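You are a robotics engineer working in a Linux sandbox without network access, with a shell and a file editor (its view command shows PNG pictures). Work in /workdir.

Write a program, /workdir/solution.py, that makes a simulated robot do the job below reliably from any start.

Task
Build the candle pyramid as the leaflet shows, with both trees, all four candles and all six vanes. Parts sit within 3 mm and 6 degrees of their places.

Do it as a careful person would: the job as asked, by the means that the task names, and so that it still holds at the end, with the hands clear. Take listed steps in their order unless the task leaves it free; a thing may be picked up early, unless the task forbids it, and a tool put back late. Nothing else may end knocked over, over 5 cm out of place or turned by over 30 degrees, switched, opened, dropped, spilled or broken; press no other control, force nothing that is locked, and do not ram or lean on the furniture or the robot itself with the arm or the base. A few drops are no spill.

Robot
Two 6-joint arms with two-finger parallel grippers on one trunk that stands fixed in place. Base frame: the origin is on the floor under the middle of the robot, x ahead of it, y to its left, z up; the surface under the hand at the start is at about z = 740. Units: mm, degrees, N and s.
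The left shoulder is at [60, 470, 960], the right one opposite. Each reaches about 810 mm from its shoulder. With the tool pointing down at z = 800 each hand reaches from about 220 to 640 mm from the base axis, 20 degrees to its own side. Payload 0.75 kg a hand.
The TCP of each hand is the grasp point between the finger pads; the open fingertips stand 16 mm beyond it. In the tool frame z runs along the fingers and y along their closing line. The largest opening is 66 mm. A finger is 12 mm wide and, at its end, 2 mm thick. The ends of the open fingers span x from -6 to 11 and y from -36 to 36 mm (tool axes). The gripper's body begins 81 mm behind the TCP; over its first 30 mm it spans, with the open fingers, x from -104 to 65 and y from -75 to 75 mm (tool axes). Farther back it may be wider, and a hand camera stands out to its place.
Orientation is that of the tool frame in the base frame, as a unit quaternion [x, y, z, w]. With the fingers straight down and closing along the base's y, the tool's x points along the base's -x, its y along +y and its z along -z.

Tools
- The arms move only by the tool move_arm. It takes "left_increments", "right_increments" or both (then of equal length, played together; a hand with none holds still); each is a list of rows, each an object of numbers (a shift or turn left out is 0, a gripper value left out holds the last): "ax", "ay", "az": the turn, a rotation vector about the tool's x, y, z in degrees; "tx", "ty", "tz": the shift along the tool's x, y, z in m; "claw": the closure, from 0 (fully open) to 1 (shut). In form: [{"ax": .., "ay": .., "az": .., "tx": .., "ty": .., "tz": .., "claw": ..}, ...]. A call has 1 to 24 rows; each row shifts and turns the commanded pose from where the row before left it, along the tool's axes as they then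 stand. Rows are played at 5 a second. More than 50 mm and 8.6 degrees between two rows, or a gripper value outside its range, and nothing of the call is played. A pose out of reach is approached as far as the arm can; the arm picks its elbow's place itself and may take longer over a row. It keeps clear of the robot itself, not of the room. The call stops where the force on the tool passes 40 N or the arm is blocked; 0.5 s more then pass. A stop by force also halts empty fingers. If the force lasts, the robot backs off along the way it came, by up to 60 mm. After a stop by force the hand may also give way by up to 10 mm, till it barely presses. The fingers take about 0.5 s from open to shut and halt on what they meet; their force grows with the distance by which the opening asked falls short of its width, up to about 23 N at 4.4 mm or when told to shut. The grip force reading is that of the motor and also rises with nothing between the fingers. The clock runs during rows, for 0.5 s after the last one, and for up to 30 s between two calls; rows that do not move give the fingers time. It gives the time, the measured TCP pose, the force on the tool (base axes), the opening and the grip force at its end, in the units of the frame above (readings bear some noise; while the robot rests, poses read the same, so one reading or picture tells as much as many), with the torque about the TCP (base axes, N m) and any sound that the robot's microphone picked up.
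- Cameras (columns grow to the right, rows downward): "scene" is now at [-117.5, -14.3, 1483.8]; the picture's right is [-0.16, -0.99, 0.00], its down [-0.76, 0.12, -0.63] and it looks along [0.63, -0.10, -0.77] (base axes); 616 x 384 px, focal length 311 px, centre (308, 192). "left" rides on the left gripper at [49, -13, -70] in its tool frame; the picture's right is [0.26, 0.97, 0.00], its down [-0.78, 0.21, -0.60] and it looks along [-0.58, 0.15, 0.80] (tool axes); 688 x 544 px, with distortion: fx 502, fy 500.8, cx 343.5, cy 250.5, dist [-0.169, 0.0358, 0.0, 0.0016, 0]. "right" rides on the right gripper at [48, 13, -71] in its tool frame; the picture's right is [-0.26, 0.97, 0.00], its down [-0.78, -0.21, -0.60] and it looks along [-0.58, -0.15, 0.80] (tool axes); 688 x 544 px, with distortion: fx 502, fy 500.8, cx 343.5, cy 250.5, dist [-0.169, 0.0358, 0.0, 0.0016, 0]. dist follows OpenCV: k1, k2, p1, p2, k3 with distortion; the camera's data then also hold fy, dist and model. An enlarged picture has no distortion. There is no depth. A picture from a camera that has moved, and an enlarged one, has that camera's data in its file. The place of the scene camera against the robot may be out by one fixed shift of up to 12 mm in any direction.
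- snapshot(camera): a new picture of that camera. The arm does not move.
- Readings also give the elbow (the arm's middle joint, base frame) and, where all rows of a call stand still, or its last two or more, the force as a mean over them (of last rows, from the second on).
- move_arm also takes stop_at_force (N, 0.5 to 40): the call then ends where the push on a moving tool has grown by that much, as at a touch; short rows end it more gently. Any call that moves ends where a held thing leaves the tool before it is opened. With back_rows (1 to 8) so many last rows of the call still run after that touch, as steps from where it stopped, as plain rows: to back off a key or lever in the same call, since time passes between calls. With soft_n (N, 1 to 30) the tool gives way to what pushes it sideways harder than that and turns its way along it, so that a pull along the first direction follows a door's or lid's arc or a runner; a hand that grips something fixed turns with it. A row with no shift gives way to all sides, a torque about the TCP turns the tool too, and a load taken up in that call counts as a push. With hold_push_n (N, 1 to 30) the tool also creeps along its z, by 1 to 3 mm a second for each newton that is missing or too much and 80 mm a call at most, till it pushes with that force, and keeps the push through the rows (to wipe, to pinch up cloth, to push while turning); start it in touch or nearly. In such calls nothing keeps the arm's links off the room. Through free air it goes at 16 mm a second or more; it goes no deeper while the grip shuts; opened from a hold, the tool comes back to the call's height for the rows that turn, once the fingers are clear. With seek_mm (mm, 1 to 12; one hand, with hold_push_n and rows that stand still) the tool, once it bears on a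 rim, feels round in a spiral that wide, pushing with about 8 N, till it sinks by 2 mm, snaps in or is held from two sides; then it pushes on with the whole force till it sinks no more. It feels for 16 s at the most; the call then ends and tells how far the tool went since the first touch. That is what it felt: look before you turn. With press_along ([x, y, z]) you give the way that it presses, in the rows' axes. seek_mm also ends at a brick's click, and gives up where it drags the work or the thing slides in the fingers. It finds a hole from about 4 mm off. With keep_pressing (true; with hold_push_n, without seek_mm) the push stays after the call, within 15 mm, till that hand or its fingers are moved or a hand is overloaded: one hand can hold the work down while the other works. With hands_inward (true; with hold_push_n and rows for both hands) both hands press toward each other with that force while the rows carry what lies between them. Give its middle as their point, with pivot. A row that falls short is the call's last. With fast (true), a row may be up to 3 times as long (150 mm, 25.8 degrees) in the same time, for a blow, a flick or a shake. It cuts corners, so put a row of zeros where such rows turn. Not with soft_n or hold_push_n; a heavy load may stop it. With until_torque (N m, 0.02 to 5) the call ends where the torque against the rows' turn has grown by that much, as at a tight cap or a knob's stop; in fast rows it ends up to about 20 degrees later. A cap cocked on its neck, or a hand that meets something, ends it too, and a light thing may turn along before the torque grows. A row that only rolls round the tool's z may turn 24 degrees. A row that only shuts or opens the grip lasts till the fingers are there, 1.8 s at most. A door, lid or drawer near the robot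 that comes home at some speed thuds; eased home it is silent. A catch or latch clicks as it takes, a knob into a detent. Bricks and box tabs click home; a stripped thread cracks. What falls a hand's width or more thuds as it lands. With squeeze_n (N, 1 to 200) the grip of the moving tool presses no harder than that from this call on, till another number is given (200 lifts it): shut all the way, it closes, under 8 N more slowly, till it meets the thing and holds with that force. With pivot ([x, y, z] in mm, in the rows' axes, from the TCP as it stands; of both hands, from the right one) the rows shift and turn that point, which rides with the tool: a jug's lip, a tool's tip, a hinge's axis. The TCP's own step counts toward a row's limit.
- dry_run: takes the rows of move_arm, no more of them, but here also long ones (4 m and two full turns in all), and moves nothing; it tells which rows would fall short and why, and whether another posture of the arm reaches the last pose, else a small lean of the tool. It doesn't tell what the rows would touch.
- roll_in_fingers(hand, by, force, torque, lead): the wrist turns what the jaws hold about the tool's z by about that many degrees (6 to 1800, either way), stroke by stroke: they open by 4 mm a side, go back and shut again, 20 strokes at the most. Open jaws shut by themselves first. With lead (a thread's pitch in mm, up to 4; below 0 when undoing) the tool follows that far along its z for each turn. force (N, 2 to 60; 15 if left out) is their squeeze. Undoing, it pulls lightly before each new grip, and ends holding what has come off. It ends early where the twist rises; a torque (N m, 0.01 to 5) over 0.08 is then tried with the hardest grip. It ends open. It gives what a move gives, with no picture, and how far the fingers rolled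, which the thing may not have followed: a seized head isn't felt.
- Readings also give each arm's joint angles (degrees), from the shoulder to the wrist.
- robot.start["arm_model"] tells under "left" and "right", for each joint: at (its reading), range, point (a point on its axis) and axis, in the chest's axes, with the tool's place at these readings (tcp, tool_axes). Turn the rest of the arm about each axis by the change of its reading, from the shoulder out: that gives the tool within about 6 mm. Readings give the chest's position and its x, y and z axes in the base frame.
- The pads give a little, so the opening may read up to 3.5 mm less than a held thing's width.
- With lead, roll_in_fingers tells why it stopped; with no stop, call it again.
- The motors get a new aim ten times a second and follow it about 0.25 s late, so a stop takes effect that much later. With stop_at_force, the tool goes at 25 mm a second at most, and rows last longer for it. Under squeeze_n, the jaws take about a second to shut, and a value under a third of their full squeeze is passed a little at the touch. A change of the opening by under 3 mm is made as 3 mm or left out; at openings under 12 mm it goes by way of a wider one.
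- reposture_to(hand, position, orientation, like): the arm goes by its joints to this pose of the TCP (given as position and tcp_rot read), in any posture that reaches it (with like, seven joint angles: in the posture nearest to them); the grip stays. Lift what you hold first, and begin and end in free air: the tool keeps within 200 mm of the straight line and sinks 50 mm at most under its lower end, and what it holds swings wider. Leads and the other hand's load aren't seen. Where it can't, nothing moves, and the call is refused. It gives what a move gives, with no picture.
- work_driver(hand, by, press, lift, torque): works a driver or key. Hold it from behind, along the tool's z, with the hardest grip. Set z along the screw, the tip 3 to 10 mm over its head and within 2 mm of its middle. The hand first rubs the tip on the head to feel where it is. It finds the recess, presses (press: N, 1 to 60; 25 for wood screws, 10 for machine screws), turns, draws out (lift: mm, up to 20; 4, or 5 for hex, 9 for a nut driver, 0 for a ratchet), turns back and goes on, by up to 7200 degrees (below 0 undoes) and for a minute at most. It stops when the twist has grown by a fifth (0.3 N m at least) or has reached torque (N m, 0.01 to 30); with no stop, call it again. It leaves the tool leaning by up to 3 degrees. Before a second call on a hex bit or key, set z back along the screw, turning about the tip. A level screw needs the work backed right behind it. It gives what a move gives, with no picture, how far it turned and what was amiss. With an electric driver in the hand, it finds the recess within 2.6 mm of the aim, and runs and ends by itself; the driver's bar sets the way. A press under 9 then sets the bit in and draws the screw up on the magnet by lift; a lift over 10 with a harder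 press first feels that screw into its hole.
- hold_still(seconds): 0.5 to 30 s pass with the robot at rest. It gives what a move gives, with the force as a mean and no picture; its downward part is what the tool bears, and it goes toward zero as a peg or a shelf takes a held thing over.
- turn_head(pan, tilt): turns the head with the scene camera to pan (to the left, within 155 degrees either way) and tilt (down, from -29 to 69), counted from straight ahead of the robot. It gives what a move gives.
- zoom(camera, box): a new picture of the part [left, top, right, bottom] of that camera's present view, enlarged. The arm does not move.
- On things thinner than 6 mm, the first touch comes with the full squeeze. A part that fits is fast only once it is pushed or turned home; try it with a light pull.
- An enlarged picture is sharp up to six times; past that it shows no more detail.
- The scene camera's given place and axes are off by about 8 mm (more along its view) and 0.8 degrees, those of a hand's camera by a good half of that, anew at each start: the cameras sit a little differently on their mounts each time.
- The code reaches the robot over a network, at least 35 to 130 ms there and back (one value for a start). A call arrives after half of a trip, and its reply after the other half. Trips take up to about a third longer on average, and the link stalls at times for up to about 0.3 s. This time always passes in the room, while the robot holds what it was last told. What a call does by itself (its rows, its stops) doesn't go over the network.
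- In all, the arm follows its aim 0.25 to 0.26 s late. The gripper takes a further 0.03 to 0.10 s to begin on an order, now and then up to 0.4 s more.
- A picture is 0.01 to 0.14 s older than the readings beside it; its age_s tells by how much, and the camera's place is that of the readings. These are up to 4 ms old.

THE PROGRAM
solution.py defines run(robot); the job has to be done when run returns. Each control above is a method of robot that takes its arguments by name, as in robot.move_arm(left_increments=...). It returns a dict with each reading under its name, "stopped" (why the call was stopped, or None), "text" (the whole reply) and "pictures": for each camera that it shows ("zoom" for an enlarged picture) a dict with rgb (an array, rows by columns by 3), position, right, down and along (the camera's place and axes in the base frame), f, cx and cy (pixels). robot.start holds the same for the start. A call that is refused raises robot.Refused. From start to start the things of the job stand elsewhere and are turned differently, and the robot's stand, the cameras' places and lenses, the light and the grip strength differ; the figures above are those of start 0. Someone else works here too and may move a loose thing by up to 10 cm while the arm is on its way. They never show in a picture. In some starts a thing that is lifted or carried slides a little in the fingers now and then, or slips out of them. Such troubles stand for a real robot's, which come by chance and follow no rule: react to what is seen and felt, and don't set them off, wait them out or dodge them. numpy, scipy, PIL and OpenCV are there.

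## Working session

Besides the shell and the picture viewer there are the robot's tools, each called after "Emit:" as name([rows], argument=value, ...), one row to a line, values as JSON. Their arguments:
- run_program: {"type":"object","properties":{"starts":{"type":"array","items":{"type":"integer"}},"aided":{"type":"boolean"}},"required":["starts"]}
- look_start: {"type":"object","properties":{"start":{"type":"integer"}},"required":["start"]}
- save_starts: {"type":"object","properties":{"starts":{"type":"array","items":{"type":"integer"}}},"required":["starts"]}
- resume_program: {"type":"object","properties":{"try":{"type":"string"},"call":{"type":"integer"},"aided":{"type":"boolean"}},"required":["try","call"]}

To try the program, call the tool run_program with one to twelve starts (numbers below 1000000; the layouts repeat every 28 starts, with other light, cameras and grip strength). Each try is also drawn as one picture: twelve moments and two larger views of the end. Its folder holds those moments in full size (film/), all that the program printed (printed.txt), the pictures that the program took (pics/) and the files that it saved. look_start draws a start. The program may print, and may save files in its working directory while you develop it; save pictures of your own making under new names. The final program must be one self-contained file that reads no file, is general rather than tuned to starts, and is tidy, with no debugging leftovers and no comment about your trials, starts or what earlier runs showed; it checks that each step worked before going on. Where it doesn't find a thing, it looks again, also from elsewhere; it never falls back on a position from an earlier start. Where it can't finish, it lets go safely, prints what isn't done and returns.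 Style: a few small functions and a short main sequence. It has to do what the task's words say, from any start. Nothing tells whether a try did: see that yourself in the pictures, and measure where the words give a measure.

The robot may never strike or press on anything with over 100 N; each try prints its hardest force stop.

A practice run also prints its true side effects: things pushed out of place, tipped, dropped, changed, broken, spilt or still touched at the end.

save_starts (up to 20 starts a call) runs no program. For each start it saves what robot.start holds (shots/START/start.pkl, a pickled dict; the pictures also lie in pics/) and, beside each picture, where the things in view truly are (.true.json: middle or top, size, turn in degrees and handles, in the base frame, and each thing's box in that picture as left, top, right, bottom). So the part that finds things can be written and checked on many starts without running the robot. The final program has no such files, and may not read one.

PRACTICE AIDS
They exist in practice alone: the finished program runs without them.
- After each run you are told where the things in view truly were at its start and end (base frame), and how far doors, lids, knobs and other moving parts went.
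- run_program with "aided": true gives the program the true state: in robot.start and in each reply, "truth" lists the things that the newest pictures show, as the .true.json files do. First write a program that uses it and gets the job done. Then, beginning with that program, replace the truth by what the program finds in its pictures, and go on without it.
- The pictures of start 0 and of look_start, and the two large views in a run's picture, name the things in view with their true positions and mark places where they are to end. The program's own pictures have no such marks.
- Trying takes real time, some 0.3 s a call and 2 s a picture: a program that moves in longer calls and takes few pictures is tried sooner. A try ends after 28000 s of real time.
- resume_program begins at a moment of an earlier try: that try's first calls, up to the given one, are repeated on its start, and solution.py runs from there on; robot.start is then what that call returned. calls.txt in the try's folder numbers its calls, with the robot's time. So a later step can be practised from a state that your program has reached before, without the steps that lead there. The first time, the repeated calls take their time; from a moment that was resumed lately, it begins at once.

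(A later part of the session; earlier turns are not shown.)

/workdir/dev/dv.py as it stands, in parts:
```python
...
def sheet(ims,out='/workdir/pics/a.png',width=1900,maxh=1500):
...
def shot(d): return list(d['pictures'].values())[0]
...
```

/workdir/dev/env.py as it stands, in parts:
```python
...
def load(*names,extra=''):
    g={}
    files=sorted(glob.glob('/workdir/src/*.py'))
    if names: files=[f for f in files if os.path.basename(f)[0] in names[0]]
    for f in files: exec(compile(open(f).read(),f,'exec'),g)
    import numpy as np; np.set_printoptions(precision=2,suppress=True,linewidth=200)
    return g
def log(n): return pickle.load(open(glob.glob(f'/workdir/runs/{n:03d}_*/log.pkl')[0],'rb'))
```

```bash
cd /workdir && cat src/a_base.py src/b_shape.py src/c_parts.py
```

```text
"""Builds the candle pyramid with two arms, guided by fitting models of the parts to camera pictures.

Lengths are in mm and angles in degrees. A pose is a 4 x 4 matrix in the robot's base frame.
"""
import itertools

import cv2
import numpy as np
from scipy.linalg import block_diag
from scipy.spatial import ConvexHull, cKDTree
from scipy.spatial.transform import Rotation

TABLE = 740.0
UP = np.array([0.0, 0.0, 1.0])


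class Trouble(Exception):
    """A step did not go as planned."""


# ---------------------------------------------------------------- poses

def unit(v):
    return v / np.maximum(np.linalg.norm(v, axis=-1, keepdims=True), 1e-12)


def shift(x=0.0, y=0.0, z=0.0):
    pose = np.eye(4)
    pose[:3, 3] = x, y, z
    return pose


def turn(axis, angle):
    i, j = {"x": (1, 2), "y": (2, 0), "z": (0, 1)}[axis]
    c, s = np.cos(np.radians(angle)), np.sin(np.radians(angle))
    pose = np.eye(4)
    pose[i, i], pose[i, j], pose[j, i], pose[j, j] = c, -s, s, c
    return pose


def inverse(pose):
    out = np.eye(4)
    out[:3, :3] = pose[:3, :3].T
    out[:3, 3] = -pose[:3, :3].T @ pose[:3, 3]
    return out


def carry(pose, points):
    return np.asarray(points, float) @ pose[:3, :3].T + pose[:3, 3]


def nudged(pose, step):
    """The pose shifted by step[:3] and turned about its own origin by step[3:], both in outer axes."""
    out = pose.copy()
    out[:3, :3] = Rotation.from_rotvec(step[3:], degrees=True).as_matrix() @ pose[:3, :3]
    out[:3, 3] += step[:3]
    return out


def offset(pose, origin):
    """The step that nudges origin into pose."""
    spin = Rotation.from_matrix(pose[:3, :3] @ origin[:3, :3].T).as_rotvec(degrees=True)
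    return np.r_[pose[:3, 3] - origin[:3, 3], spin]


def angle_between(a, b):
    return np.degrees(np.arccos(np.clip(np.sum(unit(a) * unit(b), axis=-1), -1, 1)))


def heading(v):
    return np.degrees(np.arctan2(v[1], v[0]))


def wrapped(angle, period=360.0):
    return (angle + period / 2) % period - period / 2


# ---------------------------------------------------------------- solids

MATERIALS = "table board base pale wood white red green brass wall robot".split()
FLOOR, BOARD, BASE, PALE, WOOD, WHITE, RED, GREEN, BRASS, WALL, ROBOT = range(len(MATERIALS))


class Lathe:
    """A solid of revolution; its profile of (radius, height) runs from the foot outward and up."""

    def __init__(self, material, profile, at=(0.0, 0.0)):
        self.material, self.at = material, np.array([*at, 0.0])
        self.profile = np.array(profile, float)
        self.low, self.high = self.profile[:-1], self.profile[1:]
        self.normals = unit(self.high - self.low)[:, ::-1] * [1, -1]
        ring = np.radians(np.arange(0, 360, 15))
        self.corners = np.vstack([self.place(np.tile(p, (len(ring), 1)), ring) for p in self.profile])

    def place(self, profile, angle):
        return np.c_[profile[:, 0] * np.cos(angle), profile[:, 0] * np.sin(angle), profile[:, 1]] + self.at

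    def hit(self, eye, rays):
        """How far each ray goes before it meets the solid."""
        eye = eye - self.at
        (r0, z0), (r1, z1) = self.low.T, self.high.T
        flat = np.abs(z1 - z0) < 1e-6
        slope = (r1 - r0) / np.where(flat, np.inf, z1 - z0)
        dx, dy, dz = rays.T[:, :, None]
        r = r0 + slope * (eye[2] - z0)
        a = dx * dx + dy * dy - (slope * dz) ** 2
        b = dx * eye[0] + dy * eye[1] - r * slope * dz
        with np.errstate(all="ignore"):
            root = np.sqrt(b * b - a * (eye[0] ** 2 + eye[1] ** 2 - r * r))
            side = np.stack([(-b - root) / a, (-b + root) / a])
            on_side = ~flat & ((eye[2] + side * dz - z0) * (eye[2] + side * dz - z1) <= 0) & (side > 0)
            face = (z0 - eye[2]) / dz
            reach = np.hypot(eye[0] + face * dx, eye[1] + face * dy)
            on_face = flat & ((reach - r0) * (reach - r1) <= 0) & (face > 0)
        return np.minimum(np.where(on_side, side, np.inf).min((0, 2)), np.where(on_face, face, np.inf).min(1))

    def edges(self, eye, spacing):
        """Points on the outline seen from eye, with their tangents and outward normals."""
        eye, found = eye - self.at, []
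        away, towards = max(np.hypot(*eye[:2]), 1e-6), np.arctan2(eye[1], eye[0])

        def add(profile, angle, along, normal):
            c, s, one = np.cos(angle), np.sin(angle), np.ones(len(angle))
            tangent = np.c_[-s, c, 0 * c] if along is None else np.c_[along[0] * c, along[0] * s, along[1] * one]
            found.append(np.c_[self.place(profile, angle), tangent, normal[0] * c, normal[0] * s, normal[1] * one])

        for low, high, normal in zip(self.low, self.high, self.normals):
            count = int(np.linalg.norm(high - low) / spacing + 0.6)
            grazing = (normal @ low - normal[1] * eye[2]) / (normal[0] * away) if abs(normal[0]) > 1e-6 else 2
            if count and abs(grazing) < 1:
                line = low + np.outer((np.arange(count) + 0.5) / count, high - low)
                for side in (-1, 1):
                    add(line, np.full(count, towards + side * np.arccos(grazing)), unit(high - low), normal)
        before, after = self.normals[[0, *range(len(self.low))]], self.normals[[*range(len(self.low)), -1]]
        before[0], after[-1] = (0, -1), (0, 1)
        for point, one, two in zip(self.profile, before, after):
            if point[0] > 0.3 and one[0] * two[1] - one[1] * two[0] > 0.05:
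                count = max(8, int(2 * np.pi * point[0] / spacing))
                angle = towards + (np.arange(count) + 0.5) * 2 * np.pi / count
                sight = np.c_[away * np.cos(angle - towards) - point[0], np.full(count, eye[2] - point[1])]
                angle = angle[(sight @ one) * (sight @ two) < 0]
                add(np.tile(point, (len(angle), 1)), angle, None, unit(one + two))
        return np.vstack(found) if found else np.zeros((0, 9))


class Block:
    """The convex solid around some points."""

    def __init__(self, material, points):
        hull = ConvexHull(points)
        self.material, self.corners = material, hull.points[hull.vertices]
        self.planes = np.unique(hull.equations.round(5), axis=0)
        ridges = []
        for i, (corners, others) in enumerate(zip(hull.simplices, hull.neighbors)):
            for k, j in enumerate(others):
                one, two = hull.equations[i, :3], hull.equations[j, :3]
                if i < j and one @ two < 0.9999:
                    ridges.append([*hull.points[np.delete(corners, k)], one, two])
        self.ridges = np.array(ridges)

    def hit(self, eye, rays):
        rate = rays @ self.planes[:, :3].T
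        with np.errstate(all="ignore"):
            cross = -(self.planes[:, :3] @ eye + self.planes[:, 3]) / rate
        enter, leave = np.where(rate < 0, cross, -np.inf).max(1), np.where(rate >= 0, cross, np.inf).min(1)
        return np.where((enter < leave) & (enter > 0), enter, np.inf)

    def edges(self, eye, spacing):
        start, end, one, two = self.ridges.transpose(1, 0, 2)
        outline = np.sum(one * (eye - start), 1) * np.sum(two * (eye - start), 1) < 0
        counts = (np.linalg.norm(end - start, axis=1) / spacing + 0.6).astype(int) * outline
        ridge = np.repeat(np.arange(len(counts)), counts)
        share = (np.arange(len(ridge)) - np.repeat(np.cumsum(counts) - counts, counts) + 0.5) / counts[ridge]
        span = (end - start)[ridge]
        return np.c_[start[ridge] + share[:, None] * span, unit(span), unit(one + two)[ridge]]


def box(material, xs, ys, zs, pose=np.eye(4)):
    return Block(material, carry(pose, list(itertools.product(xs, ys, zs))))


class Frame:
    """Something with a pose, which may ride on another frame."""

    def __init__(self, pose, parent=None):
        self.local, self.parent = pose, parent

    @property
    def pose(self):
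        return self.local if self.parent is None else self.parent.pose @ self.local

    @pose.setter
    def pose(self, pose):
        self.local = pose if self.parent is None else inverse(self.parent.pose) @ pose

    @property
    def position(self):
        return self.pose[:3, 3]

    def ride_on(self, parent):
        pose, self.parent = self.pose, parent
        self.pose = pose

    def rides_on(self, frame):
        return frame is self or (self.parent is not None and self.parent.rides_on(frame))


class Body(Frame):
    """A frame with a shape."""

    def __init__(self, name, solids, pose, parent=None):
        super().__init__(pose, parent)
        self.name, self.solids = name, solids
        self.corners = np.vstack([solid.corners for solid in solids])
        self.middle = (self.corners.min(0) + self.corners.max(0)) / 2
        self.radius = np.linalg.norm(self.corners - self.middle, axis=1).max() + 1

    @property
    def centre(self):
        return carry(self.pose, self.middle)


def cast(bodies, eye, rays):
    """What unit rays meet first: the distance, the material and the solid's number (100 a body)."""
    with np.errstate(all="ignore"):
        depth = np.where(rays[:, 2] < 0, (TABLE - eye[2]) / rays[:, 2], 1e5)
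    material, number = np.full(len(rays), FLOOR), np.full(len(rays), -1)
    for i, body in enumerate(bodies):
        back = inverse(body.pose)
        origin, turned = carry(back, eye), rays @ back[:3, :3].T
        towards = body.middle - origin
        near = np.flatnonzero(towards @ towards - np.maximum(turned @ towards, 0) ** 2 < body.radius ** 2)
        for k, solid in enumerate(body.solids if len(near) else ()):
            reach = solid.hit(origin, turned[near])
            first = reach < depth[near]
            depth[near[first]], material[near[first]], number[near[first]] = reach[first], solid.material, 100 * i + k
    return depth, material, number


COLOURS = [(m, 1.0, (np.log(np.array(c) + 4.0).mean(), np.log((c[0] + 4) / (c[1] + 4)), np.log((c[2] + 4) / (c[1] + 4))), (sl, 0, sa, 0, 0, sb))
           for m, c, sl, sa, sb in [
    (FLOOR, (65, 100, 90), .4, .15, .08), (BOARD, (88, 68, 46), .3, .09, .1), (BASE, (110, 58, 32), .35, .12, .12),
    (PALE, (170, 145, 98), .25, .08, .1), (WOOD, (160, 110, 60), .3, .1, .1), (WHITE, (180, 170, 155), .25, .07, .08),
    (RED, (130, 20, 20), .4, .35, .2), (GREEN, (22, 55, 25), .4, .2, .2), (BRASS, (115, 75, 15), .45, .2, .3),
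    (WALL, (165, 162, 160), .3, .06, .06), (ROBOT, (24, 24, 22), .45, .1, .12)]]

CUPS = [(70.7 * a, 70.7 * b) for a in (1, -1) for b in (1, -1)]
DOWELS = [(75.0, 0.0), (-75.0, 0.0)]
SHAPES = {
    "base": [Lathe(BASE, [(0, 0), (124.7, 0), (125, 6.5), (119.5, 20), (0, 20)]),
             Lathe(BRASS, [(0, 20), (11.9, 20), (11.9, 22), (0, 22)]),
             Lathe(WALL, [(0, 20), (3, 20), (3, 39.2), (2.2, 40), (0, 40)]),
             *(Lathe(PALE, [(0, 20), (4, 20), (4, 35), (3, 36), (0, 36)], at) for at in DOWELS),
             *(Lathe(BRASS, [(0, 20), (16.8, 20), (16.8, 21.6), (10.5, 21.6), (10.5, 35.5), (9, 35.5), (7.5, 34),
                             (7.5, 22), (0, 22)], at) for at in CUPS)],
}
```

```bash
cd /workdir && cat src/d_vision.py src/e_kin.py
```

```text
# ---------------------------------------------------------------- pictures

def tones(rgb):
    """Brightness and two colour ratios, as logarithms."""
    r, g, b = np.log(np.moveaxis(rgb, -1, 0) + 4.0)
    return np.stack([(r + g + b) / 3, r - g, b - g], -1)


def colour_table():
    """For each colour of a coarse cube, the chance that it belongs to each material."""
    levels = (np.arange(CUBE) + 0.5) ** 2 * 255 / CUBE ** 2
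    tone = tones(np.stack(np.meshgrid(levels, levels, levels, indexing="ij"), -1)).reshape(-1, 3)
    density = np.zeros((len(tone), len(MATERIALS)))
    for material, weight, mean, spread in COLOURS:
        whiten = np.linalg.inv(np.array([[spread[0], 0, 0], [spread[1], spread[2], 0], spread[3:]]))
        distance = np.sum(((tone - mean) @ whiten.T) ** 2, 1)
        density[:, material] += weight * np.linalg.det(whiten) * (1 + distance / 8) ** -5.5
    return (density / (density.sum(1, keepdims=True) + 0.02)).astype(np.float32)


CUBE = 64
CHANCES = colour_table()


def colour_index(rgb):
    level = np.minimum(np.sqrt(np.maximum(rgb, 0) / 255) * CUBE, CUBE - 1).astype(np.int32)
    return (level[..., 0] * CUBE + level[..., 1]) * CUBE + level[..., 2]


def camera_pose(shot):
    pose = shift(*shot["position"])
    pose[:3, :3] = Rotation.from_matrix(np.c_[shot["right"], shot["down"], shot["along"]]).as_matrix()
    return pose


class Picture:
    """A picture without distortion and colour cast, taken by the camera whose frame is given."""

    def __init__(self, shot, camera, gain=1.0):
        self.camera, self.f, self.middle = camera, shot["f"], np.array([shot["cx"], shot["cy"]], float)
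        rgb = shot["rgb"].astype(np.float32)
        if "dist" in shot:
            lens = np.array([[self.f, 0, shot["cx"]], [0, shot["fy"], shot["cy"]], [0, 0, 1]])
            self.middle = self.middle + 40
            ideal = np.array([[self.f, 0, self.middle[0]], [0, self.f, self.middle[1]], [0, 0, 1]])
            size = rgb.shape[1] + 80, rgb.shape[0] + 80
            maps = cv2.initUndistortRectifyMap(lens, np.array(shot["dist"], float), None, ideal, size, cv2.CV_32FC1)
            rgb = cv2.remap(rgb, *maps, cv2.INTER_LINEAR, borderValue=(20, 20, 20))
        else:
            self.middle = self.middle - 0.5
        self.rgb = cv2.GaussianBlur(rgb * np.float32(gain), (0, 0), 0.6)
        self.size = np.array(rgb.shape[1::-1])

    def project(self, points):
        seen = carry(inverse(self.camera.pose), points)
        return self.middle + self.f * seen[..., :2] / np.maximum(seen[..., 2:], 1.0)

    def rays(self, pixels):
        flat = (np.asarray(pixels, float) - self.middle) / self.f
        return unit(np.concatenate([flat, np.ones(flat.shape[:-1] + (1,))], -1)) @ self.camera.pose[:3, :3].T

    def on_level(self, pixels, height):
        """Where the sight lines of some pixels meet a level plane."""
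        eye, rays = self.camera.position, self.rays(pixels)
        return eye + rays * (height - eye[2]) / rays[..., 2:]

    def shows(self, pixels, margin=3):
        return np.all((pixels >= margin) & (pixels < self.size - 1 - margin), -1)

    def sample(self, pixels):
        pixels = pixels.astype(np.float32)
        return cv2.remap(self.rgb, pixels[..., 0], pixels[..., 1], cv2.INTER_LINEAR, borderValue=(20, 20, 20))

    def chances(self):
        return CHANCES[colour_index(self.rgb)]

    def scale(self, point):
        """Pixels to the mm at a point."""
        return self.f / max(np.linalg.norm(point - self.camera.position), 30.0)


class Outline:
    """Points on the outline of a body that nothing hides in a picture."""

    def __init__(self, picture, body, scene, most=260):
        self.picture, self.body = picture, body
        eye, pose = picture.camera.position, body.pose
        spacing = max(3.5 / picture.scale(body.centre), 12 * body.radius / most)
        edges = [solid.edges(carry(inverse(pose), eye), spacing) for solid in body.solids]
        solid = np.repeat(np.arange(len(edges)), [len(e) for e in edges])
        edges = np.vstack(edges)
        points = carry(pose, edges[:, :3])
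        pixels = picture.project(points)
        shown = picture.shows(pixels) & ((points - eye) @ picture.camera.pose[:3, 2] > 15)
        edges, solid, points, pixels = edges[shown], solid[shown], points[shown], pixels[shown]
        along = unit(picture.project(points + 0.01 * edges[:, 3:6] @ pose[:3, :3].T) - pixels)
        outward = picture.project(points + 0.01 * edges[:, 6:] @ pose[:3, :3].T) - pixels
        normals = along[:, ::-1] * [1, -1]
        normals *= np.where(np.sum(normals * outward, 1) < 0, -1, 1)[:, None]
        bodies = [body] + [other for other in scene if other is not body]
        probes = np.vstack([pixels - 0.7 * normals, pixels + 2.0 * normals])
        depth, material, number = (a.reshape(2, -1) for a in cast(bodies, eye, picture.rays(probes)))
        slack = 1.0 + 8.0 / picture.scale(body.centre)
        clear = (number[0] == solid) & (depth[1] > np.linalg.norm(points - eye, axis=1) - slack)
        clear &= material[0] != material[1]
        self.points, self.normals, self.solid = edges[clear, :3], normals[clear], solid[clear]
        self.inner, self.outer = material[0][clear], material[1][clear]

    def pixels(self):
        return self.picture.project(carry(self.body.pose, self.points))

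    def measure(self, width):
        """Looks across the outline, within width pixels, for the step from the body's colour to another."""
        pixels, count = self.pixels(), len(self.points)
        self.found, self.weight, self.hidden = pixels, np.zeros(count), np.zeros(count, bool)
        if not count:
            return
        steps = np.arange(-int(width) - 3, int(width) + 4)
        line = pixels[:, None] + steps[:, None] * self.normals[:, None]
        side = self.normals[:, None, ::-1] * [1, -1]
        rgb = sum(self.picture.sample(line + k * side) for k in (-1, 0, 1)) / 3
        index, row = colour_index(rgb), np.arange(count)
        own, dark = CHANCES[index, self.inner[:, None]], CHANCES[index, ROBOT]
        dark = dark * ((self.inner != ROBOT) & (self.outer != ROBOT))[:, None]
        slope = np.linalg.norm(rgb[:, 2:] - rgb[:, :-2], axis=2)
        before, here, after = slope[:, 1:-3], slope[:, 2:-2], slope[:, 3:-1]
        inside = np.maximum(own[:, :-6], own[:, 1:-5])
        outside = np.minimum(own[:, 5:-1], own[:, 6:])
        score = np.maximum(inside - outside, 0) * (1 - np.maximum(dark[:, 5:-1], dark[:, 6:]))
        score = score * here / (here + 8) * (here >= before) * (here > after)
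        best = np.argmax(score * np.exp(-(steps[3:-3] / (width + 1.0)) ** 2), 1)
        a, b, c = before[row, best], here[row, best], after[row, best]
        distance = steps[3:-3][best] + np.clip(0.5 * (a - c) / np.minimum(a - 2 * b + c, -1e-6), -0.5, 0.5)
        self.found = pixels + distance[:, None] * self.normals
        self.weight = np.where(score[row, best] > 0.15, score[row, best], 0)
        self.hidden = dark[:, len(steps) // 2 - 2:len(steps) // 2 + 4].max(1) > 0.6

    def misses(self):
        return np.sum((self.found - self.pixels()) * self.normals, 1)

    def gradient(self, frame):
        """How the outline moves across itself, in pixels, for a nudge of the frame."""
        camera, points = self.picture.camera.pose, carry(self.body.pose, self.points)
        seen = carry(inverse(camera), points)
        pull = np.c_[self.normals, -np.sum(self.normals * seen[:, :2], 1) / seen[:, 2]]
        pull = (pull * self.picture.f / seen[:, 2:]) @ camera[:3, :3].T
        sign = self.body.rides_on(frame) - self.picture.camera.rides_on(frame)
        return sign * np.c_[pull, np.radians(np.cross(points - frame.position, pull))]


# ---------------------------------------------------------------- fitting

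def line_up(picture, outlines, reach, roll):
    """The turn of the camera that best lays the outlines on the picture's colours, and how well they then lie."""
    pixels = np.vstack([o.pixels() for o in outlines])
    normals = np.vstack([o.normals for o in outlines])
    inner = np.concatenate([o.inner for o in outlines])
    if len(pixels) < 10:
        return np.zeros(6), 0.0
    shrink = max(1, int(reach / 14))
    chances = cv2.blur(picture.chances(), (shrink + 1, shrink + 1))[::shrink, ::shrink]
    span = int(reach / shrink) + 1
    chances = np.pad(chances, ((2 * span + 8,) * 2, (2 * span + 8,) * 2, (0, 0)))
    pick = np.linspace(0, len(pixels) - 1, min(len(pixels), 500)).astype(int)
    pixels, normals, inner = pixels[pick], normals[pick], inner[pick]
    middle, window = pixels.mean(0), np.arange(-span, span + 1)
    stride = np.degrees(1.5 * shrink / (pixels.std(0).max() + 1))
    best = -np.inf, None, None
    for angle in np.arange(-int(roll / stride), int(roll / stride) + 1) * stride:
        turned = ((pixels - middle) @ turn("z", angle)[:2, :2].T + middle) / shrink + 2 * span + 8
        score = 0.0
        for side in (1, -1):
            spot = np.rint(turned - side * 1.6 * normals).astype(int)
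            u, v = np.clip(spot, span, np.array(chances.shape[1::-1]) - span - 1).T
            score = score + side * chances[v[:, None, None] + window[:, None], u[:, None, None] + window,
                                           inner[:, None, None]].mean(0)
        score = score - 0.02 * (window[:, None] ** 2 + window ** 2) / span ** 2
        v, u = np.unravel_index(score.argmax(), score.shape)
        if score[v, u] > best[0]:
            best = score[v, u], angle, np.array([window[u], window[v]]) * shrink
    score, angle, slide = best
    moved = (pixels - middle) @ turn("z", angle)[:2, :2].T + middle + slide
    spin = Rotation.align_vectors(picture.rays(pixels), picture.rays(moved))[0]
    return np.r_[0, 0, 0, spin.as_rotvec(degrees=True)], score


def spread(shifts, turns):
    """The covariance of a pose from its standard deviations."""
    return np.diag(np.r_[np.ones(3) * shifts, np.ones(3) * turns] ** 2)


class Loose:
    """A frame that a fit may move, held to where it was expected by its covariance."""

    def __init__(self, frame, covariance):
        self.frame, self.home, self.covariance = frame, frame.local, covariance

    def strain(self):
        frame = self.frame
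        return offset(frame.pose, self.home if frame.parent is None else frame.parent.pose @ self.home)

    def slopes(self, outline):
        return outline.gradient(self.frame)

    def move(self, step):
        self.frame.pose = nudged(self.frame.pose, step)


def fit(pictures, bodies, scene, unknowns, widths=(8, 4, 2)):
    """Moves the unknowns till the bodies' outlines lie on the pictures' edges, and gives the outlines."""
    stiffness = block_diag(*(np.linalg.inv(unknown.covariance) for unknown in unknowns))
    ends = np.cumsum([len(unknown.covariance) for unknown in unknowns])
    for width in widths:
        outlines = [Outline(p, b, scene) for p in pictures for b in bodies if in_view(p, b)]
        outlines = [outline for outline in outlines if len(outline.points)]
        for outline in outlines:
            outline.measure(width)
        for _ in range(3):
            normal, push = stiffness.copy(), -stiffness @ np.concatenate([u.strain() for u in unknowns])
            for outline in outlines:
                miss, slopes = outline.misses(), np.hstack([u.slopes(outline) for u in unknowns])
                blur = np.hypot(0.5, 0.12 * outline.picture.scale(outline.body.centre))
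                weight = outline.weight / (1 + (miss / max(0.35 * width, blur)) ** 2) ** 2
                weight = weight / (blur ** 2 * (2 + outline.weight.sum() / 30))
                normal += slopes.T @ (weight[:, None] * slopes)
                push += slopes.T @ (weight * miss)
            for unknown, step in zip(unknowns, np.split(np.linalg.solve(normal, push), ends[:-1])):
                unknown.move(step)
    for unknown, variances in zip(unknowns, np.split(np.diag(np.linalg.inv(normal)), ends[:-1])):
        unknown.doubt = np.sqrt(variances)
    return outlines


def in_view(picture, body):
    seen = carry(inverse(picture.camera.pose), body.centre)
    margin = body.radius * 1.5 * picture.f / max(seen[2], 1.0)
    return seen[2] > -body.radius and (seen[2] < 1.5 * body.radius or picture.shows(picture.project(body.centre), -margin))


def agreement(outlines, body=None):
    """The share of the outline, where the robot doesn't hide it, that lies on an edge; and that many points."""
    hits = total = 0
    for outline in outlines:
        if body in (None, outline.body):
            limit = np.hypot(1.1, 0.3 * outline.picture.scale(outline.body.centre))
            close = (outline.weight > 0) & (np.abs(outline.misses()) < limit)
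            hits, total = hits + close.sum(), total + (close | ~outline.hidden).sum()
    return hits / max(total, 1), hits


# ---------------------------------------------------------------- arm geometry

SIDES = {"left": -1, "right": 1}
SHOULDERS = {"left": np.array([60.0, 470.0, 960.0]), "right": np.array([60.0, -470.0, 960.0])}
UPPER_ARM, CRANK, FOREARM, HAND = np.hypot(60, 300), np.degrees(np.arctan2(60, 300)), 300.0, 200.0
LOWEST_JOINTS = np.array([-170.0, -100, 17, -170, 9, -170])
HIGHEST_JOINTS = np.array([170.0, 67, 165, 170, 122, 170])


def links(side, q):
    """The pose after each joint of an arm, and last that of the tool."""
    s = SIDES[side]
    steps = [shift(*SHOULDERS[side]) @ turn("z", s * q[0]), turn("y", q[1]), shift(60, 0, 300) @ turn("y", q[2]),
             shift(z=FOREARM) @ turn("z", s * q[3]), turn("y", q[4]), turn("z", s * q[5]), shift(z=HAND)]
    return list(itertools.accumulate(steps, np.matmul))


def tool_pose(side, q):
    return links(side, q)[-1]


def joint_axes(side, q):
    """The pose of each joint's link and the direction of its axis."""
    poses = links(side, q)[:6]
    return poses, np.array([p[:3, 1] if k in (1, 2, 4) else SIDES[side] * p[:3, 2] for k, p in enumerate(poses)])


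def jacobian(side, q, point):
    """The nudge of a frame at a point of the hand for one degree of each joint."""
    poses, axes = joint_axes(side, q)
    return np.c_[np.radians(np.cross(axes, [point - p[:3, 3] for p in poses])), axes].T


def joints_for(side, poses):
    """Joint angles for tool poses, with the elbow up and the wrist bent forward; not a number if too far."""
    s, axes = SIDES[side], poses[..., :3, :3]
    x, y, z = np.moveaxis(poses[..., :3, 3] - HAND * axes[..., 2] - SHOULDERS[side], -1, 0)
    waist, out = np.arctan2(y, x), np.hypot(x, y)
    with np.errstate(invalid="ignore"):
        elbow = np.arccos((out ** 2 + z ** 2 - UPPER_ARM ** 2 - FOREARM ** 2) / (2 * UPPER_ARM * FOREARM))
    lean = np.arctan2(out, z) - np.arctan2(FOREARM * np.sin(elbow), UPPER_ARM + FOREARM * np.cos(elbow))
    cw, sw, cf, sf = np.cos(waist), np.sin(waist), np.cos(lean + elbow), np.sin(lean + elbow)
    forearm = np.moveaxis(np.array([[cw * cf, sw * cf, -sf], [-sw, cw, 0 * cw], [cw * sf, sw * sf, cf]]), (0, 1), (-2, -1))
    wrist = forearm @ axes
    q = np.stack([s * waist, lean, elbow, s * np.arctan2(wrist[..., 1, 2], wrist[..., 0, 2]),
                  np.arccos(np.clip(wrist[..., 2, 2], -1, 1)), s * np.arctan2(wrist[..., 2, 1], -wrist[..., 2, 0])], -1)
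    return np.degrees(q) + [0, -CRANK, CRANK, 0, 0, 0]


def read_pose(reply, side):
    pose = shift(*reply[side + "_position"])
    pose[:3, :3] = Rotation.from_quat(reply[side + "_tcp_rot"]).as_matrix()
    return pose
```

```bash
cd /workdir && cat dev/env.py dev/dv.py dev/lib0.py dev/mont.py dev/fit_base.py
```

```text
import sys,glob,pickle,os,time
def load(*names,extra=''):
    g={}
    files=sorted(glob.glob('/workdir/src/*.py'))
    if names: files=[f for f in files if os.path.basename(f)[0] in names[0]]
    for f in files: exec(compile(open(f).read(),f,'exec'),g)
    import numpy as np; np.set_printoptions(precision=2,suppress=True,linewidth=200)
    return g
def log(n): return pickle.load(open(glob.glob(f'/workdir/runs/{n:03d}_*/log.pkl')[0],'rb'))
import sys; sys.path.insert(0,'/workdir/dev')
from env import *
globals().update(load(os.environ.get('MODS','abcd')))
from PIL import Image, ImageDraw
def draw(pic,outlines,scale=1,crop=None):
    im=np.clip(pic.rgb,0,255).astype(np.uint8).copy()
    if scale!=1: im=cv2.resize(im,None,fx=scale,fy=scale,interpolation=cv2.INTER_CUBIC)
    allp=[]
    for o in outlines:
        if o.picture is not pic: continue
        px=o.pixels(); allp.append(px); m=o.misses() if hasattr(o,'found') else np.zeros(len(px)); w=getattr(o,'weight',np.ones(len(px)))
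        for p,mm,ww in zip(px,m,w):
            c=(255,0,255) if ww==0 else ((0,255,0) if abs(mm)<1 else (0,160,255))
            q=np.rint((p+0.5)*scale-0.5).astype(int)
            if 0<=q[0]<im.shape[1]-1 and 0<=q[1]<im.shape[0]-1: im[q[1]:q[1]+2,q[0]:q[0]+2]=c
    if crop and allp:
        P=np.vstack(allp)*scale; a=np.maximum(P.min(0)-crop,0).astype(int); b=(P.max(0)+crop).astype(int); im=im[a[1]:b[1],a[0]:b[0]]
    return im
def sheet(ims,out='/workdir/pics/a.png',width=1900,maxh=1500):
    x=y=h=0; pos=[]
    for im in ims:
        if x+im.shape[1]>width and x: x=0;y+=h;h=0
        pos.append((x,y)); x+=im.shape[1]+2; h=max(h,im.shape[0]+2)
    W=max(p[0]+i.shape[1] for p,i in zip(pos,ims)); M=Image.new('RGB',(W,y+h))
    for p,i in zip(pos,ims): M.paste(Image.fromarray(i),p)
    if M.height>maxh: M=M.resize((int(M.width*maxh/M.height),maxh),Image.LANCZOS)
    M.save(out)
def shot(d): return list(d['pictures'].values())[0]
def shape_fit(make,params,bodies,pictures,scene,free,fixed=(),rounds=6,width=4,sig=1.0,verbose=True):
    """joint fit of shape params and poses"""
    names=[k for k in params if k not in fixed]; P=dict(params); frames=list(free); homes=[f.pose for f in frames]
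    def setshape(P):
        s=make(**P)
        for b in bodies: b.solids=s; b.corners=np.vstack([x.corners for x in s]); b.middle=(b.corners.min(0)+b.corners.max(0))/2; b.radius=np.linalg.norm(b.corners-b.middle,axis=1).max()+1
    for it in range(rounds):
        setshape(P); w=max(2,width*(1-it/(rounds-1)))
        outs=[o for o in (Outline(p,b,scene,most=900) for p in pictures for b in scene if in_view(p,b)) if len(o.points)]
        for o in outs: o.measure(w*max(1,o.picture.scale(o.body.centre)/2))
        from scipy.spatial import cKDTree
        def dist(o,solids):
            eye=carry(inverse(o.body.pose),o.picture.camera.position); d=np.zeros(len(o.points))
            for k in np.unique(o.solid):
                e=solids[k].edges(eye,0.25); m=o.solid==k
                if not len(e): continue
                X=carry(o.body.pose,e[:,:3]); px=o.picture.project(X); t=unit(o.picture.project(X+0.01*e[:,3:6]@o.body.pose[:3,:3].T)-px)
                j=cKDTree(e[:,:3]).query(o.points[m])[1]; n=t[j][:,::-1]*[1,-1]; n*=np.sign(np.sum(n*o.normals[m],1))[:,None]
                d[m]=np.sum((px[j]-o.pixels()[m])*n,1)
            return d
        var=[make(**{**P,k:P[k]+0.05}) for k in names]
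        N=6*len(frames)+len(names); H=np.zeros((N,N)); g=np.zeros(N)
        for i,f in enumerate(frames):
            S=np.linalg.inv(free[f]); H[6*i:6*i+6,6*i:6*i+6]=S; g[6*i:6*i+6]=-S@offset(f.pose,homes[i])
        for i,k in enumerate(names): H[6*len(frames)+i,6*len(frames)+i]=1/sig**2; g[6*len(frames)+i]=-(P[k]-params[k])/sig**2/4
        for o in outs:
            m=o.misses(); sc=o.picture.scale(o.body.centre)
            Js=np.zeros((len(m),len(names)))
            if o.body in bodies:
                d0=dist(o,o.body.solids); Js=np.stack([np.clip((dist(o,v)-d0)/0.05,-80*sc,80*sc) for v in var],1)
            J=np.hstack([o.gradient(f) for f in frames]+[Js]); W=o.weight/(1+(m/(0.4*w*max(1,sc/2)))**2)**2/(0.25+(0.08*sc)**2)/3
            H+=J.T@(W[:,None]*J); g+=J.T@(W*m)
        x=np.linalg.solve(H,g)
        for i,f in enumerate(frames): f.pose=nudged(f.pose,x[6*i:6*i+6])
        for i,k in enumerate(names): P[k]+=float(np.clip(x[6*len(frames)+i],-1.5,1.5))
    setshape(P); sd=np.sqrt(np.diag(np.linalg.inv(H)))[6*len(frames):]
    if verbose: print('  '.join(f'{k}={P[k]:.2f}({s:.2f})' for k,s in zip(names,sd)))
    outs=[o for o in (Outline(p,b,scene,most=600) for p in pictures for b in scene if in_view(p,b)) if len(o.points)]
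    for o in outs: o.measure(3)
    return P,outs
def logf(path): return pickle.load(open(f'/workdir/runs/{path}/log.pkl','rb'))
def table_gain(rgbs):
    px=np.vstack([r[::4,::4].reshape(-1,3) for r in rgbs]).astype(float); t=tones(px)
    m=(t[:,1]<-0.15)&(t[:,1]>-0.75)&(t[:,2]<0.12)&(t[:,2]>-0.35)&(t[:,0]>3.9)
    return np.array([68,104,95])/np.median(px[m],0)
def qread(d,side): return np.delete(np.array(d[side+'_joint angles']),2)
import numpy as np, pickle, time
from scipy.spatial.transform import Rotation as Rot
np.set_printoptions(precision=2,suppress=True,linewidth=200)
LOG=[]
def keep(tag,r,**k):
    d={a:b for a,b in r.items() if a!='text'}; d['tag']=tag; d.update(k); LOG.append(d); return r
def save():
    pickle.dump(LOG,open('log.pkl','wb'))
def pose(r,s): return Rot.from_quat(r[s+'_tcp_rot']).as_matrix(), np.array(r[s+'_position'])
def toolR(az,tilt,roll=0):
    "tool z tilted from straight down toward azimuth az"
    return (Rot.from_euler('z',az,degrees=True)*Rot.from_euler('y',180-tilt,degrees=True)*Rot.from_euler('z',roll,degrees=True)).as_matrix()
def rows_to(R0,p0,R1,p1,step=45,ang=8,claw=None,n=None):
    rv=Rot.from_matrix(R0.T@R1).as_rotvec(degrees=True)
    n=n or max(1,int(np.ceil(max(np.linalg.norm(p1-p0)/step,np.linalg.norm(rv)/ang))))
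    rows=[];R=R0
    for i in range(n):
        t=R.T@(p1-p0)/n/1000; a=rv/n
        row=dict(tx=t[0],ty=t[1],tz=t[2],ax=a[0],ay=a[1],az=a[2])
        if claw is not None: row['claw']=claw
        rows.append({k:float(v) for k,v in row.items()}); R=R@Rot.from_rotvec(a,degrees=True).as_matrix()
    return rows
class Bot:
    def __init__(s,robot): s.robot=robot; s.r=robot.start
    def play(s,side,rows,**k):
        for i in range(0,len(rows),24):
            s.r=s.robot.move_arm(**{side+'_increments':rows[i:i+24]},**k)
            if s.r['stopped']: print('STOP',s.r['stopped']); break
        return s.r
    def go(s,side,R,p,claw=None,**k):
        R0,p0=pose(s.r,side)
        return s.play(side,rows_to(R0,p0,R,np.array(p,float),claw=claw),**k)
    def by(s,side,d,n=1,still=0,**k):
        R0,p0=pose(s.r,side)
        return s.play(side,rows_to(R0,p0,R0,p0+np.array(d,float),n=n)+[{}]*still,**k)
    def snap(s,cam,tag=''):
        return keep(tag,{**s.r,**s.robot.snapshot(camera=cam)})
    def show(s,side,tag=''):
        r=s.r; print(tag,r['time'],np.array(r[side+'_position']),np.array(r[side+'_joint angles']),np.array(r[side+'_contact_force']))
def project(p,X):
    d=np.array(X,float)-p['position']; z=d@p['along']
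    return p['cx']+p['f']*(d@p['right'])/z, p['cy']+p['f']*(d@p['down'])/z, z
def zoom_at(b,cam,p,X,size,tag=''):
    u,v,z=project(p,X); H,W=p['rgb'].shape[:2]
    h=max(p['f']*size/z/2,H/12); w=h*W/H
    box=[int(round(t)) for t in (u-w,v-h,u+w,v+h)]
    box=[max(box[0],0),max(box[1],0),min(box[2],W),min(box[3],H)]
    return keep(tag,{**b.r,**b.robot.zoom(camera=cam,box=box)})
SH={'left':np.array([60,470,960.]),'right':np.array([60,-470,960.])}; SG={'left':-1,'right':1}
def rz(a): c,s=np.cos(np.radians(a)),np.sin(np.radians(a)); return np.array([[c,-s,0],[s,c,0],[0,0,1]])
def ry(a): c,s=np.cos(np.radians(a)),np.sin(np.radians(a)); return np.array([[c,0,s],[0,1,0],[-s,0,c]])
def fk(side,q):
    s=SG[side]; A=rz(s*q[0]); B=A@ry(q[1]); C=B@ry(q[2]); R=C@rz(s*q[3])@ry(q[4])@rz(s*q[5])
    return R, SH[side]+B@[60,0,300]+C@[0,0,300]+R@[0,0,200]
def ik(side,R,p):
    s=SG[side]; w=p-R[:,2]*200-SH[side]; a=np.degrees(np.arctan2(w[1],w[0])); r=np.hypot(w[0],w[1]); L=np.hypot(60,300); d=np.hypot(r,w[2])
    c=(d*d-L*L-9e4)/(2*L*300)
    if abs(c)>1: return None
    e=np.arccos(c); u=np.degrees(np.arctan2(r,w[2])-np.arctan2(300*np.sin(e),L+300*np.cos(e))); k=np.degrees(np.arctan2(60,300))
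    q2=u-k; q3=np.degrees(e)+k
    M=(rz(a)@ry(q2+q3)).T@R
    return np.array([s*a,q2,q3,s*np.degrees(np.arctan2(M[1,2],M[0,2])),np.degrees(np.arccos(M[2,2])),s*np.degrees(np.arctan2(M[2,1],-M[2,0]))])
def qof(r,side): return np.delete(np.array(r[side+'_joint angles']),2)
CAMP={'left':np.array([49,-13,-70.]),'right':np.array([48,13,-71.])}
CAMA={'left':np.array([-.58,.15,.80]),'right':np.array([-.58,-.15,.80])}
def lookpose(side,X,D,az,tilt,roll=0):
    R=toolR(az,tilt,roll); return R, np.array(X,float)-R@CAMA[side]*D-R@CAMP[side]
class JBot(Bot):
    def __init__(s,robot):
        super().__init__(robot); s.cmd={k:pose(s.r,k) for k in SH}; s.q={k:ik(k,*s.cmd[k]) for k in SH}
    def qrows(s,side,qs,claw=None,step=40,ang=7.5):
        rows=[]
        for q in qs:
            q0=s.q[side]; ps=[fk(side,q0+(q-q0)*t) for t in np.linspace(0,1,21)]
            m=max(max(np.linalg.norm(b[1]-a[1])/step,np.degrees(Rot.from_matrix(a[0].T@b[0]).magnitude())/ang) for a,b in zip(ps,ps[1:]))*20
            n=max(1,int(np.ceil(max(m,np.abs(q-q0).max()/12))))
            for i in range(1,n+1):
                P=fk(side,q0+(q-q0)*i/n); rows+=rows_to(*s.cmd[side],*P,n=1,claw=claw); s.cmd[side]=P
            s.q[side]=np.array(q,float)
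        return rows
    def goq(s,side,*qs,still=0,claw=None,**k):
        return s.play(side,s.qrows(side,qs,claw)+[{}]*still,**k)
    def go(s,side,R,p,**k):
        q=ik(side,R,np.array(p,float))
        if q is None or q[4]<5 or q[4]>124 or q[1]>69 or abs(q[5])>173: print('unreachable',side,p,q); return False
        s.goq(side,q,**k); return True
def survey(b):
    b.go('left',toolR(0,0),[280,540,1100]); b.go('right',toolR(0,0),[280,-560,1100])
    b.r=b.robot.turn_head(pan=0,tilt=50)
    p=b.snap('scene','full')['pictures']['scene']; f=p['f']
    w=616*f/1380; h=384*f/1380
    for row,vs in enumerate((-0.30,-0.035,0.23)):
        n=(4,4,4)[row]
        for k in range(n):
            u=308+(k-n/2)*(w-2)+0.03*f; v=192+vs*f
            box=[int(round(t)) for t in (max(u,0),v,min(u+w,616),v+h)]
            keep('tile',{**b.r,**b.robot.zoom(camera='scene',box=box)})
import sys
from PIL import Image, ImageDraw
import glob,os
def mont(files,out,cols=3,scale=1.0):
    ims=[Image.open(f).convert('RGB') for f in files]
    w=max(i.width for i in ims); h=max(i.height for i in ims)
    rows=(len(ims)+cols-1)//cols
    M=Image.new('RGB',(w*cols,h*rows))
    for k,(i,f) in enumerate(zip(ims,files)):
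        ImageDraw.Draw(i).text((3,3),os.path.basename(f),fill=(255,255,0))
        M.paste(i,((k%cols)*w,(k//cols)*h))
    if scale!=1: M=M.resize((int(M.width*scale),int(M.height*scale)),Image.LANCZOS)
    M.save(out)
if __name__=='__main__':
    mont(sys.argv[4:],sys.argv[1],int(sys.argv[2]),float(sys.argv[3]))
from dv import *
L=log(7)
def base(R=125,h=18,bev=3,bz=8,cx=72,cy=72,dx=76,dr=4,dh=34,sr=17,sh=2,cr=10.5,ch=34,wr=12,wh=2,pr=3,ph=40,r0=125):
    S=[Lathe(BASE,[(0,0),(r0,0),(R,bz),(R-bev,h),(0,h)]),Lathe(BRASS,[(0,h),(wr,h),(wr,h+wh),(0,h+wh)]),Lathe(WALL,[(0,h),(pr,h),(pr,ph-.8),(pr-.8,ph),(0,ph)])]
    S+=[Lathe(PALE,[(0,h),(dr,h),(dr,dh-1),(dr-1,dh),(0,dh)],(s*dx,0)) for s in(1,-1)]
    S+=[Lathe(BRASS,[(0,h),(sr,h),(sr,h+sh),(cr,h+sh),(cr,ch),(9,ch),(7.5,ch-1.5),(7.5,h+sh),(0,h+sh)],(a*cx,b*cy)) for a in(1,-1) for b in(1,-1)]
    return S
import inspect
P={k:float(v.default) for k,v in inspect.signature(base).parameters.items()}
B=Body('base',base(),shift(495,-122,740)@turn('z',-89))
cams={i:Frame(camera_pose(shot(L[i]))) for i in (2,11,15)}
pics=[Picture(shot(L[i]),cams[c]) for i,c in((2,2),(11,11),(15,15))]
free={}
for p in pics:
    t=time.time()
    home=p.camera.pose
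    st,sc=line_up(p,[Outline(p,B,[B])],0.1*p.f if p.f<600 else 50,4); p.camera.pose=nudged(home,st); t1=time.time()
    o,c=fit([p],[B],[B],{p.camera:spread(10,3)},(12,8,4,2),{p.camera:home}); print(st,sc,offset(p.camera.pose,home),agreement(o),t1-t,time.time()-t1)
    free[p.camera]=spread(10,3)
P,outs=shape_fit(base,P,[B],pics,[B],free,fixed=('R',))
pics+=[Picture(shot(L[i]),cams[c]) for i,c in((12,11),(13,11),(14,11),(16,15),(17,15),(18,15))]
P,outs=shape_fit(base,P,[B],pics,[B],free,fixed=('R',),width=3)
for i,c in cams.items(): print(i,offset(c.pose,camera_pose(shot(L[i]))))
sheet([draw(pics[i],outs) for i in (0,1,2,4,6,7)])
```

View /workdir/start0/pics/000_scene.png

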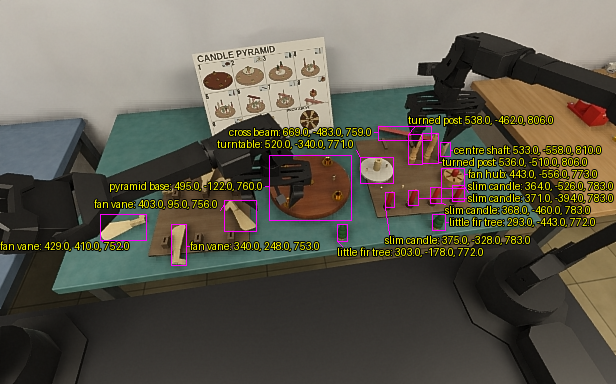

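```bash
cd /workdir && cat dev/cal2.py dev/cal3.py; ls runs pics; python -c "
import json
t=json.load(open('shots/0/pics/000_scene.true.json')) if __import__('os').path.exists('shots/0/pics/000_scene.true.json') else None
print(t)
"; ls shots/0 shots/0/pics
```

```text
import os; os.environ['MODS']='abcde'
from dv import *
from scipy.optimize import least_squares
out=pickle.load(open('cal1.pkl','rb'))
def torques(side,q):
    poses,axes=joint_axes(side,q)
    coms=[(1,carry(poses[1],[20,0,200]),0.8),(2,carry(poses[2],[0,0,130]),0.75),(3,carry(poses[3],[0,0,-40]),0.15),(4,carry(poses[4],[0,0,50]),0.1),(5,carry(poses[5],[-12,0,95]),0.55)]
    return np.array([sum(m*9.81*np.cross(c-poses[j][:3,3],-UP)@axes[j] for k,c,m in coms if k>=j)/1000 for j in range(6)])
def run(use,verbose=False):
  tot=[]
  for (r,side),D in out.items():
    D=[d for d in D if d['ag'][0]>0.3]
    for d in D: d['tau']=torques(side,d['q']); d['W']=np.linalg.cholesky(np.linalg.inv(d['cov']+spread(0.3,0.05)))
    groups={'off':(6,3),'mount':(6,np.r_[3,3,3,.4,.4,.4]),'world':(6,np.r_[1,1,1,.1,.1,.4]),'sag':(6,.5),'gain':(6,0.5),'sin':(6,0.5),'cos':(6,.5),'play':(6,.3),'gplay':(6,.5),'len':(3,2),'root':(6,np.r_[3,3,3,.5,.5,.5])}
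    names=[g for g in groups if g in use]; sig=np.concatenate([np.ones(groups[g][0])*groups[g][1] for g in names])
    def unpack(x):
        P={g:np.zeros(groups[g][0]) for g in groups}; i=0
        for g in names: P[g]=x[i:i+groups[g][0]]; i+=groups[g][0]
        return P
    def res(x):
        P=unpack(x); R=[]
        for d in D:
            q=d['q']; qq=q+P['off']+P['sag']*d['tau']+P['gain']*(q-[40,25,70,0,60,0])/60+P['sin']*np.sin(np.radians(q))+P['cos']*np.cos(np.radians(q))+P['play']*d['dirn']+P['gplay']*np.tanh(d['tau']/0.05)
            l=links(side,qq); T=l[-1].copy(); T[:3,3]+=l[1][:3,2]*P['len'][0]+l[2][:3,2]*P['len'][1]+l[4][:3,2]*P['len'][2]
            c=shift(480,0,760); s=shift(*SHOULDERS[side])
            R.append(offset(d['cam'],nudged(c,P['world'])@inverse(c)@nudged(s,P['root'])@inverse(s)@T@nudged(d['mount'],P['mount'])))
        return np.array(R)
    f=lambda x:np.r_[np.concatenate([d['W'].T@e for d,e in zip(D,res(x))]),x/sig]
    x=np.zeros(len(sig)); f0=f(x); J=np.stack([(f(x+0.01*e)-f0)/0.01 for e in np.eye(len(x))],1); w=np.ones(len(f0))
    for it in range(12):
        r_=f(x)
        if it>1: w=np.r_[1/(1+(r_[:-len(x)]/3)**2),np.ones(len(x))]
        x=x-np.linalg.solve(J.T@(w[:,None]*J),J.T@(w*r_))
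    R=res(x); tot.append((np.sum(w*r_**2),*np.sqrt(np.median(R**2,0))*1.48))
    if verbose: print(r,side,' '.join(f'{g}={unpack(x)[g]}' for g in names))
  print(use,np.mean(tot,0))
base=['off','mount','world']
run(base); run(base+['sag'],True)
for g in (['gain'],['sin','cos'],['play'],['gplay'],['len'],['root']): run(base+['sag']+g,False)
import os; os.environ['MODS']='abcde'
from dv import *
out=pickle.load(open('cal1.pkl','rb'))
for k,D in out.items():
    side=k[1]; e=np.array([offset(d['T'],tool_pose(side,d['qr'])) for d in D]); m=np.array([offset(d['mount'],D[0]['mount']) for d in D])
    print(k,e.mean(0),e.std(0),'| mount',np.mean([d['mount'][:3,3] for d in D],0),m.std(0))
print(np.mean([d['mount'] for d in D],0).round(4))
# deck edge
for s in (0,2,6,20):
    d=pickle.load(open(f'../shots/{s}/start.pkl','rb')); sh=d['pictures']['scene']; p=Picture(sh,Frame(camera_pose(sh)))
    r=[]
    for y in (-200,0,200):
        xs=np.arange(0,330,2.); px=p.project(np.c_[xs,0*xs+y,0*xs+833]); c=p.sample(px[None])[0]; g=np.abs(np.diff(c,axis=0)).sum(1); r.append(xs[np.argmax(g>14)])
    print(s,r)
pics:
a.png
b.png
g
ov0.png
ov12.png
ov24.png

runs:
003_start1
004_start0
005_start0
006_start0
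007_start0
008_start0
008_start18
008_start7
009_start0
{'time_s': 0.0, 'things': [{'name': 'pyramid base', 'centre': [495.0, -122.0, 760.0], 'size': [250.0, 250.0, 40.0], 'yaw': -89.0, 'tilt': 0, 'foot_top_z': [740.0, 780.0], 'box': [269, 155, 351, 220]}, {'name': 'slim candle', 'centre': [375.0, -328.0, 783.0], 'size': [14.0, 14.0, 70.0], 'yaw': -93.0, 'tilt': 0, 'foot_top_z': [748.0, 818.0], 'box': [385, 192, 394, 207]}, {'name': 'slim candle', 'centre': [371.0, -394.0, 783.0], 'size': [14.0, 14.0, 70.0], 'yaw': -93.0, 'tilt': 0, 'foot_top_z': [748.0, 818.0], 'box': [408, 190, 418, 205]}, {'name': 'slim candle', 'centre': [368.0, -460.0, 783.0], 'size': [14.0, 14.0, 70.0], 'yaw': -93.0, 'tilt': 0, 'foot_top_z': [748.0, 818.0], 'box': [430, 187, 441, 203]}, {'name': 'slim candle', 'centre': [364.0, -526.0, 783.0], 'size': [14.0, 14.0, 70.0], 'yaw': -93.0, 'tilt': 0, 'foot_top_z': [748.0, 818.0], 'box': [452, 185, 464, 201]}, {'name': 'turntable', 'centre': [520.0, -340.0, 771.0], 'size': [104.0, 104.0, 46.0], 'yaw': 6.0, 'tilt': 0, 'foot_top_z': [748.0, 794.0], 'box': [360, 157, 393, 183]}, {'name': 'little fir tree', 'centre': [303.0, -178.0, 772.0], 'size': [28.0, 28.0, 64.0], 'yaw': 135.0, 'tilt': 0, 'foot_top_z': [740.0, 804.0], 'box': [337, 224, 347, 241]}, {'name': 'little fir tree', 'centre': [293.0, -443.0, 772.0], 'size': [28.0, 28.0, 64.0], 'yaw': -58.0, 'tilt': 0, 'foot_top_z': [740.0, 804.0], 'box': [432, 214, 445, 230]}, {'name': 'turned post', 'centre': [538.0, -462.0, 806.0], 'size': [20.0, 19.0, 116.0], 'yaw': -93.0, 'tilt': 0, 'foot_top_z': [748.0, 864.0], 'box': [408, 134, 422, 164]}, {'name': 'turned post', 'centre': [536.0, -510.0, 806.0], 'size': [20.0, 19.0, 116.0], 'yaw': -93.0, 'tilt': 0, 'foot_top_z': [748.0, 864.0], 'box': [422, 133, 438, 163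]}, {'name': 'cross beam', 'centre': [669.0, -483.0, 759.0], 'size': [180.0, 26.0, 12.0], 'yaw': 57.0, 'tilt': 37, 'foot_top_z': [740.0, 777.0], 'box': [378, 126, 431, 140]}, {'name': 'centre shaft', 'centre': [533.0, -558.0, 810.0], 'size': [12.0, 12.0, 123.0], 'yaw': -93.0, 'tilt': 0, 'foot_top_z': [749.0, 872.0], 'box': [440, 142, 450, 156]}, {'name': 'fan hub', 'centre': [443.0, -556.0, 773.0], 'size': [58.0, 58.0, 51.0], 'yaw': 35.0, 'tilt': 0, 'foot_top_z': [748.0, 799.0], 'box': [441, 168, 464, 188]}, {'name': 'fan vane', 'centre': [429.0, 410.0, 752.0], 'size': [112.0, 41.0, 38.0], 'yaw': 110.0, 'tilt': 77, 'foot_top_z': [721.0, 782.0], 'box': [100, 214, 146, 240]}, {'name': 'fan vane', 'centre': [340.0, 248.0, 753.0], 'size': [112.0, 41.0, 38.0], 'yaw': 1.0, 'tilt': 51, 'foot_top_z': [725.0, 782.0], 'box': [171, 224, 186, 265]}, {'name': 'fan vane', 'centre': [403.0, 95.0, 756.0], 'size': [112.0, 41.0, 38.0], 'yaw': -151.0, 'tilt': 56, 'foot_top_z': [724.0, 788.0], 'box': [224, 200, 256, 231]}]}
shots/0:
pics
start.pkl

shots/0/pics:
000_left.json
000_left.png
000_left.true.json
000_right.json
000_right.png
000_right.true.json
000_scene.json
000_scene.png
000_scene.true.json
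```

```bash
cd /workdir/dev && cat > /tmp/s.py <<'E'
from dv import *
L=log(7)
for i,d in enumerate(L):
    if 'pictures' in d and d['pictures']:
        s=shot(d); print(i,d['tag'],list(d['pictures'])[0],s['rgb'].shape,round(s['f']),np.round(s['position']))
def lab(i):
    im=shot(L[i])['rgb'].copy(); cv2.putText(im,str(i),(5,20),0,0.7,(255,255,0),2); return im
sheet([lab(i) for i in (19,20,22,23,24,25)],width=2100)
sheet([lab(i) for i in (27,28,30,32,33,34)],'/workdir/pics/b.png',width=2100)
sheet([lab(i) for i in (36,38,40,42,43,44)],'/workdir/pics/c.png',width=2100)
E
PYTHONPATH=. python /tmp/s.py
```

```text
Traceback (most recent call last):
  File "/tmp/s.py", line 1, in <module>
    from dv import *
  File "/workdir/dev/dv.py", line 3, in <module>
    globals().update(load(os.environ.get('MODS','abcd')))
                     ~~~~^^^^^^^^^^^^^^^^^^^^^^^^^^^^^^^
  File "/workdir/dev/env.py", line 6, in load
    for f in files: exec(compile(open(f).read(),f,'exec'),g)
                    ~~~~^^^^^^^^^^^^^^^^^^^^^^^^^^^^^^^^^^^^
  File "/workdir/src/a_base.py", line 7, in <module>
    import cv2
ModuleNotFoundError: No module named 'cv2'
```

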